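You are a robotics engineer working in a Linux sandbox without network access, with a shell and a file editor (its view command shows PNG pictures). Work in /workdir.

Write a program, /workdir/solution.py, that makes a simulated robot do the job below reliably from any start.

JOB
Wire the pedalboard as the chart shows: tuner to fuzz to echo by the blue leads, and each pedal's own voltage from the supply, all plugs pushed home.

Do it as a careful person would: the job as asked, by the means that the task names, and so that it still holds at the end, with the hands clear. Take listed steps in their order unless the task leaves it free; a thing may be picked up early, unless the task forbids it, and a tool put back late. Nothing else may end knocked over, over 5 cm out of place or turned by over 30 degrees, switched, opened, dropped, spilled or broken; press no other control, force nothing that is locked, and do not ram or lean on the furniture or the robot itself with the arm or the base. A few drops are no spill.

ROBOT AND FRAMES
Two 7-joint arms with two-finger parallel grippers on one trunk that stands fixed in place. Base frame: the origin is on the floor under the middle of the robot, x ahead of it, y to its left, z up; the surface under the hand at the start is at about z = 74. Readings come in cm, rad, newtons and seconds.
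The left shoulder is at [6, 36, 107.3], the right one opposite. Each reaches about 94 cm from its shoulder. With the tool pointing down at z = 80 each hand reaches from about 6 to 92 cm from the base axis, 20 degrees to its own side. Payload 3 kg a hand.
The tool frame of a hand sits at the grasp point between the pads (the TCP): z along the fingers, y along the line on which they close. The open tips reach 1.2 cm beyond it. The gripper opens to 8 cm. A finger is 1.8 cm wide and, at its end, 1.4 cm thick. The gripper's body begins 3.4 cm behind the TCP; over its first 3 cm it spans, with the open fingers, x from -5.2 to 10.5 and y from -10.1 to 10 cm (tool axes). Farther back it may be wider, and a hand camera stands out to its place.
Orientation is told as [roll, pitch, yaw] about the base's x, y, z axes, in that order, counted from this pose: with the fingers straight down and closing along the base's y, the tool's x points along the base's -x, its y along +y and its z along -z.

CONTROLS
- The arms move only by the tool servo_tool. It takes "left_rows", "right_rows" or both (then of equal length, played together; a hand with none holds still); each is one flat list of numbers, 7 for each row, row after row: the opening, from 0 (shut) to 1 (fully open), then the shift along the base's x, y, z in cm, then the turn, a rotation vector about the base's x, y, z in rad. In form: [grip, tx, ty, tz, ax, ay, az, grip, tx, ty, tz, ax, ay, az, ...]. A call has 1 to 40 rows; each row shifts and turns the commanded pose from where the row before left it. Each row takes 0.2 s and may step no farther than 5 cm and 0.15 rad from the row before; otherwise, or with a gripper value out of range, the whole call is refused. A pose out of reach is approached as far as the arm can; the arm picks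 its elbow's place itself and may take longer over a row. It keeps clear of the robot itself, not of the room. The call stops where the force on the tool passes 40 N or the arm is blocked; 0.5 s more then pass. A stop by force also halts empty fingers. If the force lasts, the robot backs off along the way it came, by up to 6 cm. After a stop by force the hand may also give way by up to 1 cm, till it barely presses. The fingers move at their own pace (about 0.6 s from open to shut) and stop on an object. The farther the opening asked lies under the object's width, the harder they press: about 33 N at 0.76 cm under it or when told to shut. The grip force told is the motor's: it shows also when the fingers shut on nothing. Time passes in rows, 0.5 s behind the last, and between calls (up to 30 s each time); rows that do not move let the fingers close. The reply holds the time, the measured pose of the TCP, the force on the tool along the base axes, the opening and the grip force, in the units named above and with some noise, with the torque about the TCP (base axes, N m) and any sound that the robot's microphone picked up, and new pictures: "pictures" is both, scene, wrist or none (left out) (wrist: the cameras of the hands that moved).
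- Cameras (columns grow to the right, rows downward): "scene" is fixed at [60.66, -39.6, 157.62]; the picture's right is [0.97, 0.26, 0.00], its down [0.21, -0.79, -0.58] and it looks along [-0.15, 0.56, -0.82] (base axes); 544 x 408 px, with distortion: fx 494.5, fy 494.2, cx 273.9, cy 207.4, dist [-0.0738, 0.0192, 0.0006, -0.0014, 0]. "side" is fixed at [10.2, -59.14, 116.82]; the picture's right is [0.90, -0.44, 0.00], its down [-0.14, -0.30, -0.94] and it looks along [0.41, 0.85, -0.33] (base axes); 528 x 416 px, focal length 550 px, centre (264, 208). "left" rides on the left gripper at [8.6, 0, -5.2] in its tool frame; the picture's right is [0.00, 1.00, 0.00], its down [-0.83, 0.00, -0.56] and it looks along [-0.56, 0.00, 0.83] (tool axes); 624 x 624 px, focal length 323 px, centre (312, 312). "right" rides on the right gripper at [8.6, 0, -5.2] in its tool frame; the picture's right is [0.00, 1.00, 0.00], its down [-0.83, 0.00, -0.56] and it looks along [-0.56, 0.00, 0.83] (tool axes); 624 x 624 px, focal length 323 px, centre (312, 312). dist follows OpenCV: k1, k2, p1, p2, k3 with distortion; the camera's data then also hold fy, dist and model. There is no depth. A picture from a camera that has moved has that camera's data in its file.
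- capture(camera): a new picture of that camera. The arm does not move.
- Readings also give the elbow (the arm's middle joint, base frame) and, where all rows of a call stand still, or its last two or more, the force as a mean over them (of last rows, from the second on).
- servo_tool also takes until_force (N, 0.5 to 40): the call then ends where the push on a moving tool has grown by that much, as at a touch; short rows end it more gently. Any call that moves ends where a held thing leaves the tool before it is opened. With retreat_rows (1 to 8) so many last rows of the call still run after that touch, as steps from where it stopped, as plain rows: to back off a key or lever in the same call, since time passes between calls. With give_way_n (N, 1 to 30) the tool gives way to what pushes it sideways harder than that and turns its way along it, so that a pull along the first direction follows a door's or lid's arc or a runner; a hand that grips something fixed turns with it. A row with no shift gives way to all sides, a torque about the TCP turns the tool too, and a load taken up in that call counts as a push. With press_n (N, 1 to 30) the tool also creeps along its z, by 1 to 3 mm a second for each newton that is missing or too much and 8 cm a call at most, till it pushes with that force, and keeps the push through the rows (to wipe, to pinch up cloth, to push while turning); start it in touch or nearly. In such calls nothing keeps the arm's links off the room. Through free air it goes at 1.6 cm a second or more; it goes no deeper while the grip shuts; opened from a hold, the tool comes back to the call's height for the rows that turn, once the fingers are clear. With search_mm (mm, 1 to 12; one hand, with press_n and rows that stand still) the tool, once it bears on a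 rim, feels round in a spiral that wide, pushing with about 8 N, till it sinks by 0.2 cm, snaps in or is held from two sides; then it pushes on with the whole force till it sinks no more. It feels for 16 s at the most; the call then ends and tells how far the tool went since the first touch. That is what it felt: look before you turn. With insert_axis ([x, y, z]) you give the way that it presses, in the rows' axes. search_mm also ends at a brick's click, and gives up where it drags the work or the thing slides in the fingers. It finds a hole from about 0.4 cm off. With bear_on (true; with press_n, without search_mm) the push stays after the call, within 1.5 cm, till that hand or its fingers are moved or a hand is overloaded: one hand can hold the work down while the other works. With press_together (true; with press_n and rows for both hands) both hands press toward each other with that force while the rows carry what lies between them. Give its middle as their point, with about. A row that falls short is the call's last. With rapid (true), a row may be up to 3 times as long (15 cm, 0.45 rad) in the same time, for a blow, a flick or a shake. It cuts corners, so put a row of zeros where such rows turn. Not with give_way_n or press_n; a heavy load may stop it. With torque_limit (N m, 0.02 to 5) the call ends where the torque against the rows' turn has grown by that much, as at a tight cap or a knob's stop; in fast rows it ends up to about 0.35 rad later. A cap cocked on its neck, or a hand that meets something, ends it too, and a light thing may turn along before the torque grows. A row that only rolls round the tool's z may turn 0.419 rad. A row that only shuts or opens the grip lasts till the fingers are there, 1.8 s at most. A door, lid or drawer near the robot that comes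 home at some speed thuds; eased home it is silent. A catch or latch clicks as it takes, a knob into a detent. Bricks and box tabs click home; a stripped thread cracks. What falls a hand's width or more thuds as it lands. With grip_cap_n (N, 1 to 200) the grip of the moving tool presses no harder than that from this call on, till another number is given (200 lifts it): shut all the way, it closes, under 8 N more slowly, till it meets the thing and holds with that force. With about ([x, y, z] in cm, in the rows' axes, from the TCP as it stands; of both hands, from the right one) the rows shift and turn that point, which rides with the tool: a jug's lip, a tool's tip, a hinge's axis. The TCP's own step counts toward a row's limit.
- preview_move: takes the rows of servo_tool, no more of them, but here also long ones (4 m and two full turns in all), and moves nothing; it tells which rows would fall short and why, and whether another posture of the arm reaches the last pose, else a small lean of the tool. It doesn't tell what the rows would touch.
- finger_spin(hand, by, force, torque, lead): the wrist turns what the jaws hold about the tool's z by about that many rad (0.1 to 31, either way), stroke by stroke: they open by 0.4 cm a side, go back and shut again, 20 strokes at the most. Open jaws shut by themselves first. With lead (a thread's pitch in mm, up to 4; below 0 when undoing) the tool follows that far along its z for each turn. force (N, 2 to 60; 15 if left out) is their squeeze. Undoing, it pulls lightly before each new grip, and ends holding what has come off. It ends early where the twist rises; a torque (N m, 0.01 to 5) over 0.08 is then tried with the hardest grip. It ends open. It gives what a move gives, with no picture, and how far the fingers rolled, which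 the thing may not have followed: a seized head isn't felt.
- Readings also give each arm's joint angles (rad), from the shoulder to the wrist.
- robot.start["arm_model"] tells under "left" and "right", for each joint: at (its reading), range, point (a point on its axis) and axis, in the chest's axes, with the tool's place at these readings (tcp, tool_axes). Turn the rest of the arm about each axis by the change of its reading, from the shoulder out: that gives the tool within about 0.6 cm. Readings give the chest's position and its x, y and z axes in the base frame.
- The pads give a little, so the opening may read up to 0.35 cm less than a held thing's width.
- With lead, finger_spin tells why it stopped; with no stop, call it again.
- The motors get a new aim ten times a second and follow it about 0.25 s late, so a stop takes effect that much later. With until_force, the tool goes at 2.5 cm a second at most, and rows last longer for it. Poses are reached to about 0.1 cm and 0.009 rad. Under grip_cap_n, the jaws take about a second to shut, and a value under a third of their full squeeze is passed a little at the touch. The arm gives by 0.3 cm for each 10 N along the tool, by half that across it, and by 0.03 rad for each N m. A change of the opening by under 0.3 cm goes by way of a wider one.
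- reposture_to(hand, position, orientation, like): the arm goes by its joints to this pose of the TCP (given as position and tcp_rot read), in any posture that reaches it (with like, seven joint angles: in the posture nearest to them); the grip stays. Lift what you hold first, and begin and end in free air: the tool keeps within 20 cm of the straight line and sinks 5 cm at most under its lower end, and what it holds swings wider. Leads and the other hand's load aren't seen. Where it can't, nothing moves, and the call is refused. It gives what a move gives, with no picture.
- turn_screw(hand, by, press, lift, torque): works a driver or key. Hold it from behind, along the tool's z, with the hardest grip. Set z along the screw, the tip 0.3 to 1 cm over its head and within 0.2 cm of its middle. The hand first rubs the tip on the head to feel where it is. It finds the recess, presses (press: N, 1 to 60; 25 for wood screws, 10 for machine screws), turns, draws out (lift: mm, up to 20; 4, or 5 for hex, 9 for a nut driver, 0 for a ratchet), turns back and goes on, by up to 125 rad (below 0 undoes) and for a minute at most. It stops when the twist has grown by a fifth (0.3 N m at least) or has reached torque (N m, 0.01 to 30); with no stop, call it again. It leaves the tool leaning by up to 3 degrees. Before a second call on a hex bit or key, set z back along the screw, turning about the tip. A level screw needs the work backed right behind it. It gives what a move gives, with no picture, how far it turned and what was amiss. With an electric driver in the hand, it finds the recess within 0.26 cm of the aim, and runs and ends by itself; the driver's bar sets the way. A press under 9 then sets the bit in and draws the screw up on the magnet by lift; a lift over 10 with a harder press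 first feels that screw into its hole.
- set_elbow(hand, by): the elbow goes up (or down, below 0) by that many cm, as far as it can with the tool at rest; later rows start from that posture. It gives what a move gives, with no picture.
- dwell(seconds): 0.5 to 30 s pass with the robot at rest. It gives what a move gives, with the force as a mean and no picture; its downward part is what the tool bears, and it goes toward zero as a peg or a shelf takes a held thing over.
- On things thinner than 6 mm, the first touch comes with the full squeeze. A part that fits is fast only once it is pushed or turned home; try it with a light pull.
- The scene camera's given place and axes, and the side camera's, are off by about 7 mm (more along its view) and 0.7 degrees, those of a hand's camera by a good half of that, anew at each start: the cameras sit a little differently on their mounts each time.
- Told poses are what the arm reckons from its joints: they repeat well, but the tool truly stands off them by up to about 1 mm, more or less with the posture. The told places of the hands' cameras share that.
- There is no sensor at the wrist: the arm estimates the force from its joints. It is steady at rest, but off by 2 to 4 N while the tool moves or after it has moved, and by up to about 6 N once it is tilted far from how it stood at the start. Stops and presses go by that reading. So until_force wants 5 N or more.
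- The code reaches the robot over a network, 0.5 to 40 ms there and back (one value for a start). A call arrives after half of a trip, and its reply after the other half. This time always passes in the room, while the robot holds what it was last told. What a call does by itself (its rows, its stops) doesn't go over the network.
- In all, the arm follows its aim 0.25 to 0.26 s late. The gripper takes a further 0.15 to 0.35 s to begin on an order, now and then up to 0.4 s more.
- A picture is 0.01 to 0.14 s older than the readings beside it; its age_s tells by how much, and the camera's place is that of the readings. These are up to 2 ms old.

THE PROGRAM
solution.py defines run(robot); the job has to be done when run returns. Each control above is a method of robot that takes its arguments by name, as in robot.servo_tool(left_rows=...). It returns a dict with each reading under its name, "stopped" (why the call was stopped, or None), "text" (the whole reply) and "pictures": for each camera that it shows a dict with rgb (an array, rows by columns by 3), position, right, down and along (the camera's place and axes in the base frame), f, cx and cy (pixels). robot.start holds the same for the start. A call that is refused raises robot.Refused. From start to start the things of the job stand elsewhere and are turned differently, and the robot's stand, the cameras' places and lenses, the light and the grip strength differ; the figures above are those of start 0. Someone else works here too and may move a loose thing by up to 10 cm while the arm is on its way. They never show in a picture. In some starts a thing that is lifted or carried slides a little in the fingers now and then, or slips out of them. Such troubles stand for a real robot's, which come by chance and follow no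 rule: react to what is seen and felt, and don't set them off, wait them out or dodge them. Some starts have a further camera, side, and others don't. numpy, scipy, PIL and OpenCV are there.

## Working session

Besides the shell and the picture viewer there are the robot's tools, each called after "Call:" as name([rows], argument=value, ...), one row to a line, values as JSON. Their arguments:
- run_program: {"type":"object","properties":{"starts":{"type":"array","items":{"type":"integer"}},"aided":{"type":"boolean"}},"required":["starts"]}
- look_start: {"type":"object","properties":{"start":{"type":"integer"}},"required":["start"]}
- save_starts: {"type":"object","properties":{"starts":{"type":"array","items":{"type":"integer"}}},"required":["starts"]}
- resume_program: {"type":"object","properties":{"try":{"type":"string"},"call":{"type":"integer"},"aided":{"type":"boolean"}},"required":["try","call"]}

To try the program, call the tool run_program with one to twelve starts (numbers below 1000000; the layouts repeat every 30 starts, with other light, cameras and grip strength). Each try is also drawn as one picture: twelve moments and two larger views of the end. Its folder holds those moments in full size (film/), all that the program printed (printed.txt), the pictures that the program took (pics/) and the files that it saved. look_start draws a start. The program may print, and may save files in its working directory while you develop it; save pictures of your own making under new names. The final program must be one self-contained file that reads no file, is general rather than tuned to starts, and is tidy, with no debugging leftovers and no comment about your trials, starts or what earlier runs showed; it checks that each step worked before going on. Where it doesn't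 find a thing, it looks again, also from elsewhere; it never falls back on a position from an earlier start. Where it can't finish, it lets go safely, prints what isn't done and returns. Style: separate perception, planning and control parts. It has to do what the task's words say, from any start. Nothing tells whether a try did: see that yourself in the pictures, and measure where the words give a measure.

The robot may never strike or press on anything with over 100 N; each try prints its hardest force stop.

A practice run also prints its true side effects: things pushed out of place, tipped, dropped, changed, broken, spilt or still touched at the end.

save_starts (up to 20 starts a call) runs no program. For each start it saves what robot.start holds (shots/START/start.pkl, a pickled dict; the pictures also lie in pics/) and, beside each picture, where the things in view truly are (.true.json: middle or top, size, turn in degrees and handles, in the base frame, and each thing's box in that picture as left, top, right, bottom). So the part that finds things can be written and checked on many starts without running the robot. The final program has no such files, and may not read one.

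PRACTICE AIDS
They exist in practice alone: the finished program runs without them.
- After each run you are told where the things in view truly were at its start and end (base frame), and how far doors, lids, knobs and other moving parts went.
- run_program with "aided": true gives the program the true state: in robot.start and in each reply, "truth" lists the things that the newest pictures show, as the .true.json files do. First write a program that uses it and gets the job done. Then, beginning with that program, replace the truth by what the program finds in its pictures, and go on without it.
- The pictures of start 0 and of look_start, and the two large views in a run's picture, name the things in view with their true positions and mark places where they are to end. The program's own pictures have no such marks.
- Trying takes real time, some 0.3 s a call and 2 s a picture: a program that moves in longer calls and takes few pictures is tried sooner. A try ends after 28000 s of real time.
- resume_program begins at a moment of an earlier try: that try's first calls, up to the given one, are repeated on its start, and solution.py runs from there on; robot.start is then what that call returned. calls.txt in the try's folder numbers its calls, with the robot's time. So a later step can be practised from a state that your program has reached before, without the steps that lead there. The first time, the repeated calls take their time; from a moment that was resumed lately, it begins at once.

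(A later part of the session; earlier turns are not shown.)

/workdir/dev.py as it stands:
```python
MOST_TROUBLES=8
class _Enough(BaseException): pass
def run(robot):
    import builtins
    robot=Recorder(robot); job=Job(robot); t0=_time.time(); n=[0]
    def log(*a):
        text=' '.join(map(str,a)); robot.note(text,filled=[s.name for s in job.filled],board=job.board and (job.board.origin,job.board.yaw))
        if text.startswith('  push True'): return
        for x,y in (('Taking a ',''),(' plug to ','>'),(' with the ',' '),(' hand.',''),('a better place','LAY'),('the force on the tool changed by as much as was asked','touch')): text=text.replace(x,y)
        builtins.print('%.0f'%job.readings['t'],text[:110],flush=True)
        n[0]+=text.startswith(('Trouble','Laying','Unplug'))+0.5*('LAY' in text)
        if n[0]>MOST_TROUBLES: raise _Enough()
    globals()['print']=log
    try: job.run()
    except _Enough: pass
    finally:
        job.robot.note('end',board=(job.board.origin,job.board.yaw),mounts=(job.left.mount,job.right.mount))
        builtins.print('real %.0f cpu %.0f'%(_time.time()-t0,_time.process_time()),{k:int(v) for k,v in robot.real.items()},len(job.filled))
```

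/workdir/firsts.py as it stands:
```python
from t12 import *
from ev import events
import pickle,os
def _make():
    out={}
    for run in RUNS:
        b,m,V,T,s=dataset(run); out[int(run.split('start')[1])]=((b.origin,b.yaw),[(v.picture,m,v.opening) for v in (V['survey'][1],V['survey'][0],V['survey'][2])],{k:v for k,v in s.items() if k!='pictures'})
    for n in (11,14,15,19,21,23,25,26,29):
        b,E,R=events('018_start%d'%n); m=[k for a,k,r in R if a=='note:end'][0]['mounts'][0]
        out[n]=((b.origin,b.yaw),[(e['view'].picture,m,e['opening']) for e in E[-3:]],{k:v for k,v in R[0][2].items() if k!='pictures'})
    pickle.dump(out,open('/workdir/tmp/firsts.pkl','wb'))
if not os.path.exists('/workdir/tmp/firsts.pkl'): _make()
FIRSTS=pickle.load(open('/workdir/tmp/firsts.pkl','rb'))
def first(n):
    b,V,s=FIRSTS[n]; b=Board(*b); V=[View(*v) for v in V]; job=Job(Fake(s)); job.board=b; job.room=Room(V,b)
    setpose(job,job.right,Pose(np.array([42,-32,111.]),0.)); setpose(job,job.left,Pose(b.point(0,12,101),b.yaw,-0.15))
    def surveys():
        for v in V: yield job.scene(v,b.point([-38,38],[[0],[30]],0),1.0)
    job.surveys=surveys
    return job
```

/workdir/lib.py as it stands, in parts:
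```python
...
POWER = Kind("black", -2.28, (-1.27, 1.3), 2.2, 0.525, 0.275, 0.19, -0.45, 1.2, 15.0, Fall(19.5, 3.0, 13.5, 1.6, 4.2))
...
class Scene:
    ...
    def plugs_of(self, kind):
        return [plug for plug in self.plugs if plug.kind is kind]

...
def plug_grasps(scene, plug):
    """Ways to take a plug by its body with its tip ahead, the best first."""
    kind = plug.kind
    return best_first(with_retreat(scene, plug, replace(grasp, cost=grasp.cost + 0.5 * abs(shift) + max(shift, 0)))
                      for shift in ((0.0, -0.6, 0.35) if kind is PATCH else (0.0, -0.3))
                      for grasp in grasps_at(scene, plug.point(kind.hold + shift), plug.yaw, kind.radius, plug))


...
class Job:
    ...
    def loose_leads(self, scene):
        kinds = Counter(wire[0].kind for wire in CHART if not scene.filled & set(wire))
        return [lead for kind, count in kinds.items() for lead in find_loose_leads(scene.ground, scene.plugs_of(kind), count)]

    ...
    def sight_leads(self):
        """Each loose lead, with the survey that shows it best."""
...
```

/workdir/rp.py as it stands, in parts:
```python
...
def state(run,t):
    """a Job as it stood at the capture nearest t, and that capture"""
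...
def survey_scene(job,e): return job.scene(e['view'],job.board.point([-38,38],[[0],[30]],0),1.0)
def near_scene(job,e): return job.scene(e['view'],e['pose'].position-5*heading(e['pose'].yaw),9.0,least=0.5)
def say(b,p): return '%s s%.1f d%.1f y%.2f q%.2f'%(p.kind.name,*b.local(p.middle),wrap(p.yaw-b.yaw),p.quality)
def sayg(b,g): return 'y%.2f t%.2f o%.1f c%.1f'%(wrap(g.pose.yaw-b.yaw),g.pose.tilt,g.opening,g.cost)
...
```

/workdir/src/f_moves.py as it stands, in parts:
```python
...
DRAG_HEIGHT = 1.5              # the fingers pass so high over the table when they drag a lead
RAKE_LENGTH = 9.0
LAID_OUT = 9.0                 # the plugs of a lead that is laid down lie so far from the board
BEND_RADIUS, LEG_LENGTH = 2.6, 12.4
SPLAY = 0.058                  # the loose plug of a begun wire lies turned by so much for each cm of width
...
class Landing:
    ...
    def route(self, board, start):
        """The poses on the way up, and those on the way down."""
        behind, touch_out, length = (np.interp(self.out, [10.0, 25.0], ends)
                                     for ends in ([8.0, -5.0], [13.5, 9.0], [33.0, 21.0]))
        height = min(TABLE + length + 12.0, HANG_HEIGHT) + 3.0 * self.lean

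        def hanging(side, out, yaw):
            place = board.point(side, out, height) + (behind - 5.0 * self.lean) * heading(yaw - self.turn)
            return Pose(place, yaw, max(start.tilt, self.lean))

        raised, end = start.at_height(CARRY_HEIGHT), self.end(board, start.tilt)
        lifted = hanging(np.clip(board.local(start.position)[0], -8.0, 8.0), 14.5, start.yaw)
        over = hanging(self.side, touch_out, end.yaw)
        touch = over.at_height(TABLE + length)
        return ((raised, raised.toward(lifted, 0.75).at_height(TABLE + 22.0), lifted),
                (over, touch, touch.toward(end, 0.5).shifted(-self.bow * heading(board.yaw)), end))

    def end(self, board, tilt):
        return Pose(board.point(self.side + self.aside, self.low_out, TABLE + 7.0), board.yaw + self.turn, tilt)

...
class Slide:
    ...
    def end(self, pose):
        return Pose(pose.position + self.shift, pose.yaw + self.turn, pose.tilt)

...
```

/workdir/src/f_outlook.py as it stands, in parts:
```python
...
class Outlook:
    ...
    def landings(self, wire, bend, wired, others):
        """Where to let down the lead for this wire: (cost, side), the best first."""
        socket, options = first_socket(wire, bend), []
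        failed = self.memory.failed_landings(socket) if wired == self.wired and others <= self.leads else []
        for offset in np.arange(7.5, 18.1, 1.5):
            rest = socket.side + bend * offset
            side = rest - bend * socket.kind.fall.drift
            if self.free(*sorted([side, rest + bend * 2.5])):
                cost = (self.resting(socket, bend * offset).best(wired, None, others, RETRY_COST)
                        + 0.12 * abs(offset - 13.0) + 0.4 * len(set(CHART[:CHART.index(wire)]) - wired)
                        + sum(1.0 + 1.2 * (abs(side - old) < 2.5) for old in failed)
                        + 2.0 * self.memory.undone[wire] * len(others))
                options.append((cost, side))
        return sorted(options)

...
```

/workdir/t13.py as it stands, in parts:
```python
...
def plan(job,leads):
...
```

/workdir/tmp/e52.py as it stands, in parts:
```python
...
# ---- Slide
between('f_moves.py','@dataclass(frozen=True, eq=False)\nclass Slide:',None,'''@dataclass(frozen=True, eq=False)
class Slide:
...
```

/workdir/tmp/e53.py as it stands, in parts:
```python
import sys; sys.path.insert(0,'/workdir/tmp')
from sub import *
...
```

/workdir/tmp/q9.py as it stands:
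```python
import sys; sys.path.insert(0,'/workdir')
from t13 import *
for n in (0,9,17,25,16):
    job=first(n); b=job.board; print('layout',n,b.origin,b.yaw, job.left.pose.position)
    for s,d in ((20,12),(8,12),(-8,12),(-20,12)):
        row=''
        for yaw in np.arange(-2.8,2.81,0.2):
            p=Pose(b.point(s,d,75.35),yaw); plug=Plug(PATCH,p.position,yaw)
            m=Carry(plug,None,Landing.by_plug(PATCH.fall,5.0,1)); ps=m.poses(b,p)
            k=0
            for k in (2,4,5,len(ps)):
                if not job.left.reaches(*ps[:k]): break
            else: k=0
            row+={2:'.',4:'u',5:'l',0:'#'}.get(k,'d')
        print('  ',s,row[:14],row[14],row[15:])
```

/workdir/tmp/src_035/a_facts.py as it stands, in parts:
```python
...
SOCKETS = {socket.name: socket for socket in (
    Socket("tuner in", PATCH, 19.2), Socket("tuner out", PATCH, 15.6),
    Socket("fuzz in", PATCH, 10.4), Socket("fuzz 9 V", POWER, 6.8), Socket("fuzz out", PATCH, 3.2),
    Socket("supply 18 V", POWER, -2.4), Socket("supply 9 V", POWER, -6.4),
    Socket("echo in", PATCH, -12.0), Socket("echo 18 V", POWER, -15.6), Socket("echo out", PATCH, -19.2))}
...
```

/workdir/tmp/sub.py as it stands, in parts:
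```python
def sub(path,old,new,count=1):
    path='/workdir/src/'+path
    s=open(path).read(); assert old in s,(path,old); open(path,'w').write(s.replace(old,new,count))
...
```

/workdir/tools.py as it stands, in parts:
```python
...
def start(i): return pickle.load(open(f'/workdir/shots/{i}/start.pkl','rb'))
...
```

```bash
cd /workdir && cat > tmp/e54.py <<'E'
import sys; sys.path.insert(0,'/workdir/tmp')
from sub import *
sub('f_moves.py','14.5, start.yaw)\n','14.5, min(start.yaw, max(LIFT_YAW, end.yaw)))\n')
sub('f_moves.py','RAKE_LENGTH = 9.0\n','RAKE_LENGTH = 9.0\nLIFT_YAW = 1.4                 # a hand that faces farther to the left cannot rise high\n')
E
python tmp/e54.py && python build.py && python tmp/q9.py | head -10; python t13.py 035_start60:276:17 17 14 9 21 29 19 10 11 12 13 28 0| cut -c1-200; python - <<'E'
import sys; sys.path.insert(0,'/workdir')
from rp import *
job,e=state('035_start81',532); b=job.board; sc=survey_scene(job,e)
leads=[l for l in job.loose_leads(sc)]; print([[say(b,p) for p in l.plugs] for l in leads])
sc=replace(sc,others=frozenset(leads)); p=sc.plugs_of(POWER)[0]; print([sayg(b,g) for g in plug_grasps(sc,p)[:5]])
for t in (535,595):
    job,e=state('035_start81',t); sc=replace(near_scene(job,e),others=frozenset(leads)); p=sc.plugs_of(POWER)[0]; print(say(b,p),[sayg(b,g) for g in plug_grasps(sc,p)[:5]])
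E
```

```text
layout 0 [58.42 13.75 77.93] -0.14854477610327654 [ 46.56  15.53 101.  ]
   20 ############## # ############d.
   8 ############## # #########d#d..
   -8 ############## # ##########....
   -20 ############## # #########.....
layout 9 [58.79  8.54 77.93] 0.17387910893343161 [ 46.97   6.46 101.  ]
   20 ############## # ############..
   8 ############## # #######u#u....
   -8 ############## # ######ll......
   -20 ############## # ######l.......
035_start60:276:17 u2a2 L20 R-26 l 4.5 black 8,12 c3.1>supply 18 V land -14 2s | A+1(15,9)[0.0 0.0 0.1]
17 u2a2a2u2 L24 R-22 l 3.6 DRAG -15,6 c1.6 y0.4 by -4,8 turn 0.9 6s | 
14 a2a2u2u2 L21 R-26 l 19.7 black -25,13 c0.5>LAY land 23 6s | B-1(-16,6)[12.0 0.1 0.3] D-1(13,11)[0.7 0.5 0.5] C+1(18,9)[0.0 0.0 0.5] A+1(6,18)[0.4 1.0 0.1]
9 a2u2u2a2 L30 R-16 l 6.9 blue -8,12 c0.1>echo in land -8 7s | C+1(-9,19)[0.1 2.3 1.3] D-1(15,8)[0.7 1.0 0.1] A+1(23,12)[0.0 0.0 0.1]
21 u2a2u2a2? L18 R-29 l 6.3 blue -25,7 c0.7>echo in land -8 6s | C+1(11,11)[1.0 0.1 1.6] D-1(-25,11)[0.1 0.0 0.1] A+1(18,14)[0.0 0.6 0.5]
29 a2a2u2u2 L22 R-25 l 8.7 CORD0.4 0,6 c1.2>LAY land 21 6s | B+1(11,12)[0.0 1.8 0.4] C+1(16,9)[0.0 0.0 0.1] A+1(-19,13)[0.3 1.0 0.5] D-1(-25,18)[0.0 0.3 0.1]
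19 a2a2u2u2 L27 R-20 l 9.2 blue 15,14 c0.2>tuner out land 7 6s | lay(U2,6)>-14[0.1 0.0] C-1(-4,14)[0.0 0.5 0.5] B-1(-11,9)[0.0 0.0 0.3] D-1(24,7)[0.2 0.8 0.1]
10 a2a2u2u2 L22 R-24 l 4.3 blue -18,9 c1.5>echo in land -3 7s | C+1(14,11)[0.3 0.5 0.1] A+1(18,19)[0.0 0.0 0.5] D-1(-13,14)[0.5 0.7 0.1]
11 a2u2u2a2 L22 R-24 l 9.4 blue 18,19 c0.0>fuzz out land -6 6s | lay(U-3,5)>20[1.6 0.5] D-1(10,8)[1.0 0.5 1.9] C+1(-25,17)[0.0 0.5 0.1] A+1(18,9)[0.0 0.0 0.1]
12 a2a2u2u2 L28 R-18 l 5.0 blue -13,9 c1.0>echo in land -5 16s | A+1(21,13)[0.0 0.0 0.9] C+1(-9,19)[1.0 0.5 0.6] D-1(26,8)[0.0 0.5 0.1]
13 u2u2a2a2 L22 R-23 l 6.1 blue -21,9 c1.2>echo in land -3 6s | D-1(10,10)[1.8 0.5 1.2] C+1(-22,17)[0.0 1.0 0.2] A+1(17,18)[0.0 0.0 0.1]
28 a2a2u2u2 L22 R-25 l 7.1 CORD0.4 3,6 c1.0>LAY land 17 6s | B+1(-23,10)[0.0 0.0 0.3] C+1(-18,18)[0.0 0.5 0.5] D-1(21,9)[0.2 0.5 0.1] A+1(18,13)[0.0 0.0 0.1]
0 u2u2a2a2 L20 R-25 l 6.9 CORD0.6 -6,10 c0.7>LAY land -24 6s | B+1(13,17)[0.0 0.0 0.4] C+1(-17,15)[0.0 0.3 0.9] D-1(8,12)[0.5 1.0 0.1] A+1(-26,9)[0.1 0.0 0.1]
[['blue s18.1 d18.1 y1.48 q0.90', 'blue s17.8 d13.8 y1.46 q0.94']]
['y-0.34 t0.00 o2.1 c3.1', 'y-0.51 t0.00 o2.5 c3.2', 'y-0.16 t0.00 o1.8 c3.2', 'y0.36 t0.00 o3.6 c3.6', 'y0.53 t0.00 o4.2 c3.9']
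black s4.4 d14.7 y-0.12 q0.79 ['y-0.29 t0.00 o2.1 c3.3', 'y0.40 t0.00 o3.6 c3.5', 'y-0.12 t0.00 o2.4 c3.5', 'y-0.47 t0.00 o2.5 c3.6', 'y0.23 t0.00 o3.1 c3.9']
black s7.9 d13.9 y-0.08 q0.83 ['y0.79 t0.00 o5.1 c4.8', 'y-0.95 t0.00 o5.1 c4.8', 'y0.79 t0.00 o5.1 c4.9', 'y-0.95 t0.00 o5.1 c4.9', 'y-0.43 t0.00 o3.1 c4.9']
```

```bash
cd /workdir && python - <<'E'
import sys; sys.path.insert(0,'/workdir')
from t13 import *
for t,fails in ((476,[]),(651,[]),(651,[3.0]),(651,[3.0,5.0]),(651,[3.0,5.0,0.0])):
    job,e=state('035_start81',t); sc=survey_scene(job,e); job.surveys=lambda:[sc]
    job.memory.landings=[(SOCKETS['supply 9 V'],s) for s in fails]; job.memory.laid=[10.0]
    print(t,fails,plan(job,job.sight_leads()))
E
```

```text
476 [] a2u1 L18 R-30 l 3.3 black 7,12 c0.1>supply 9 V land 6 2s | A+1(18,14)[0.0 0.6 0.5]
651 [] u2a2 L18 R-30 l 4.3 black 7,11 c1.2>supply 9 V land 6 2s | A+1(18,14)[0.0 0.5 0.5]
651 [3.0] u2a2 L18 R-30 l 5.3 black 7,11 c1.2>supply 9 V land 6 2s | A+1(18,14)[0.0 0.5 0.5]
651 [3.0, 5.0] u2a2 L18 R-30 l 6.8 black 7,11 c1.2>supply 9 V land 8 2s | A+1(18,14)[0.0 0.5 0.5]
651 [3.0, 5.0, 0.0] u2a2 L18 R-30 l 7.8 black 7,11 c1.2>supply 9 V land 8 2s | A+1(18,14)[0.0 0.5 0.5]
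```

```bash
cd /workdir && sed -i 's/sum(1.0 + 1.2 \* (abs(side - old) < 2.5) for old in failed)/sum(1.5 + 1.2 * (abs(side - old) < 2.5) for old in failed)/' src/f_outlook.py && python build.py dev.py && cp -r src tmp/src_036 && python -m pyflakes solution.py 2>&1 | head
```

```text
python3.13: No module named pyflakes
```

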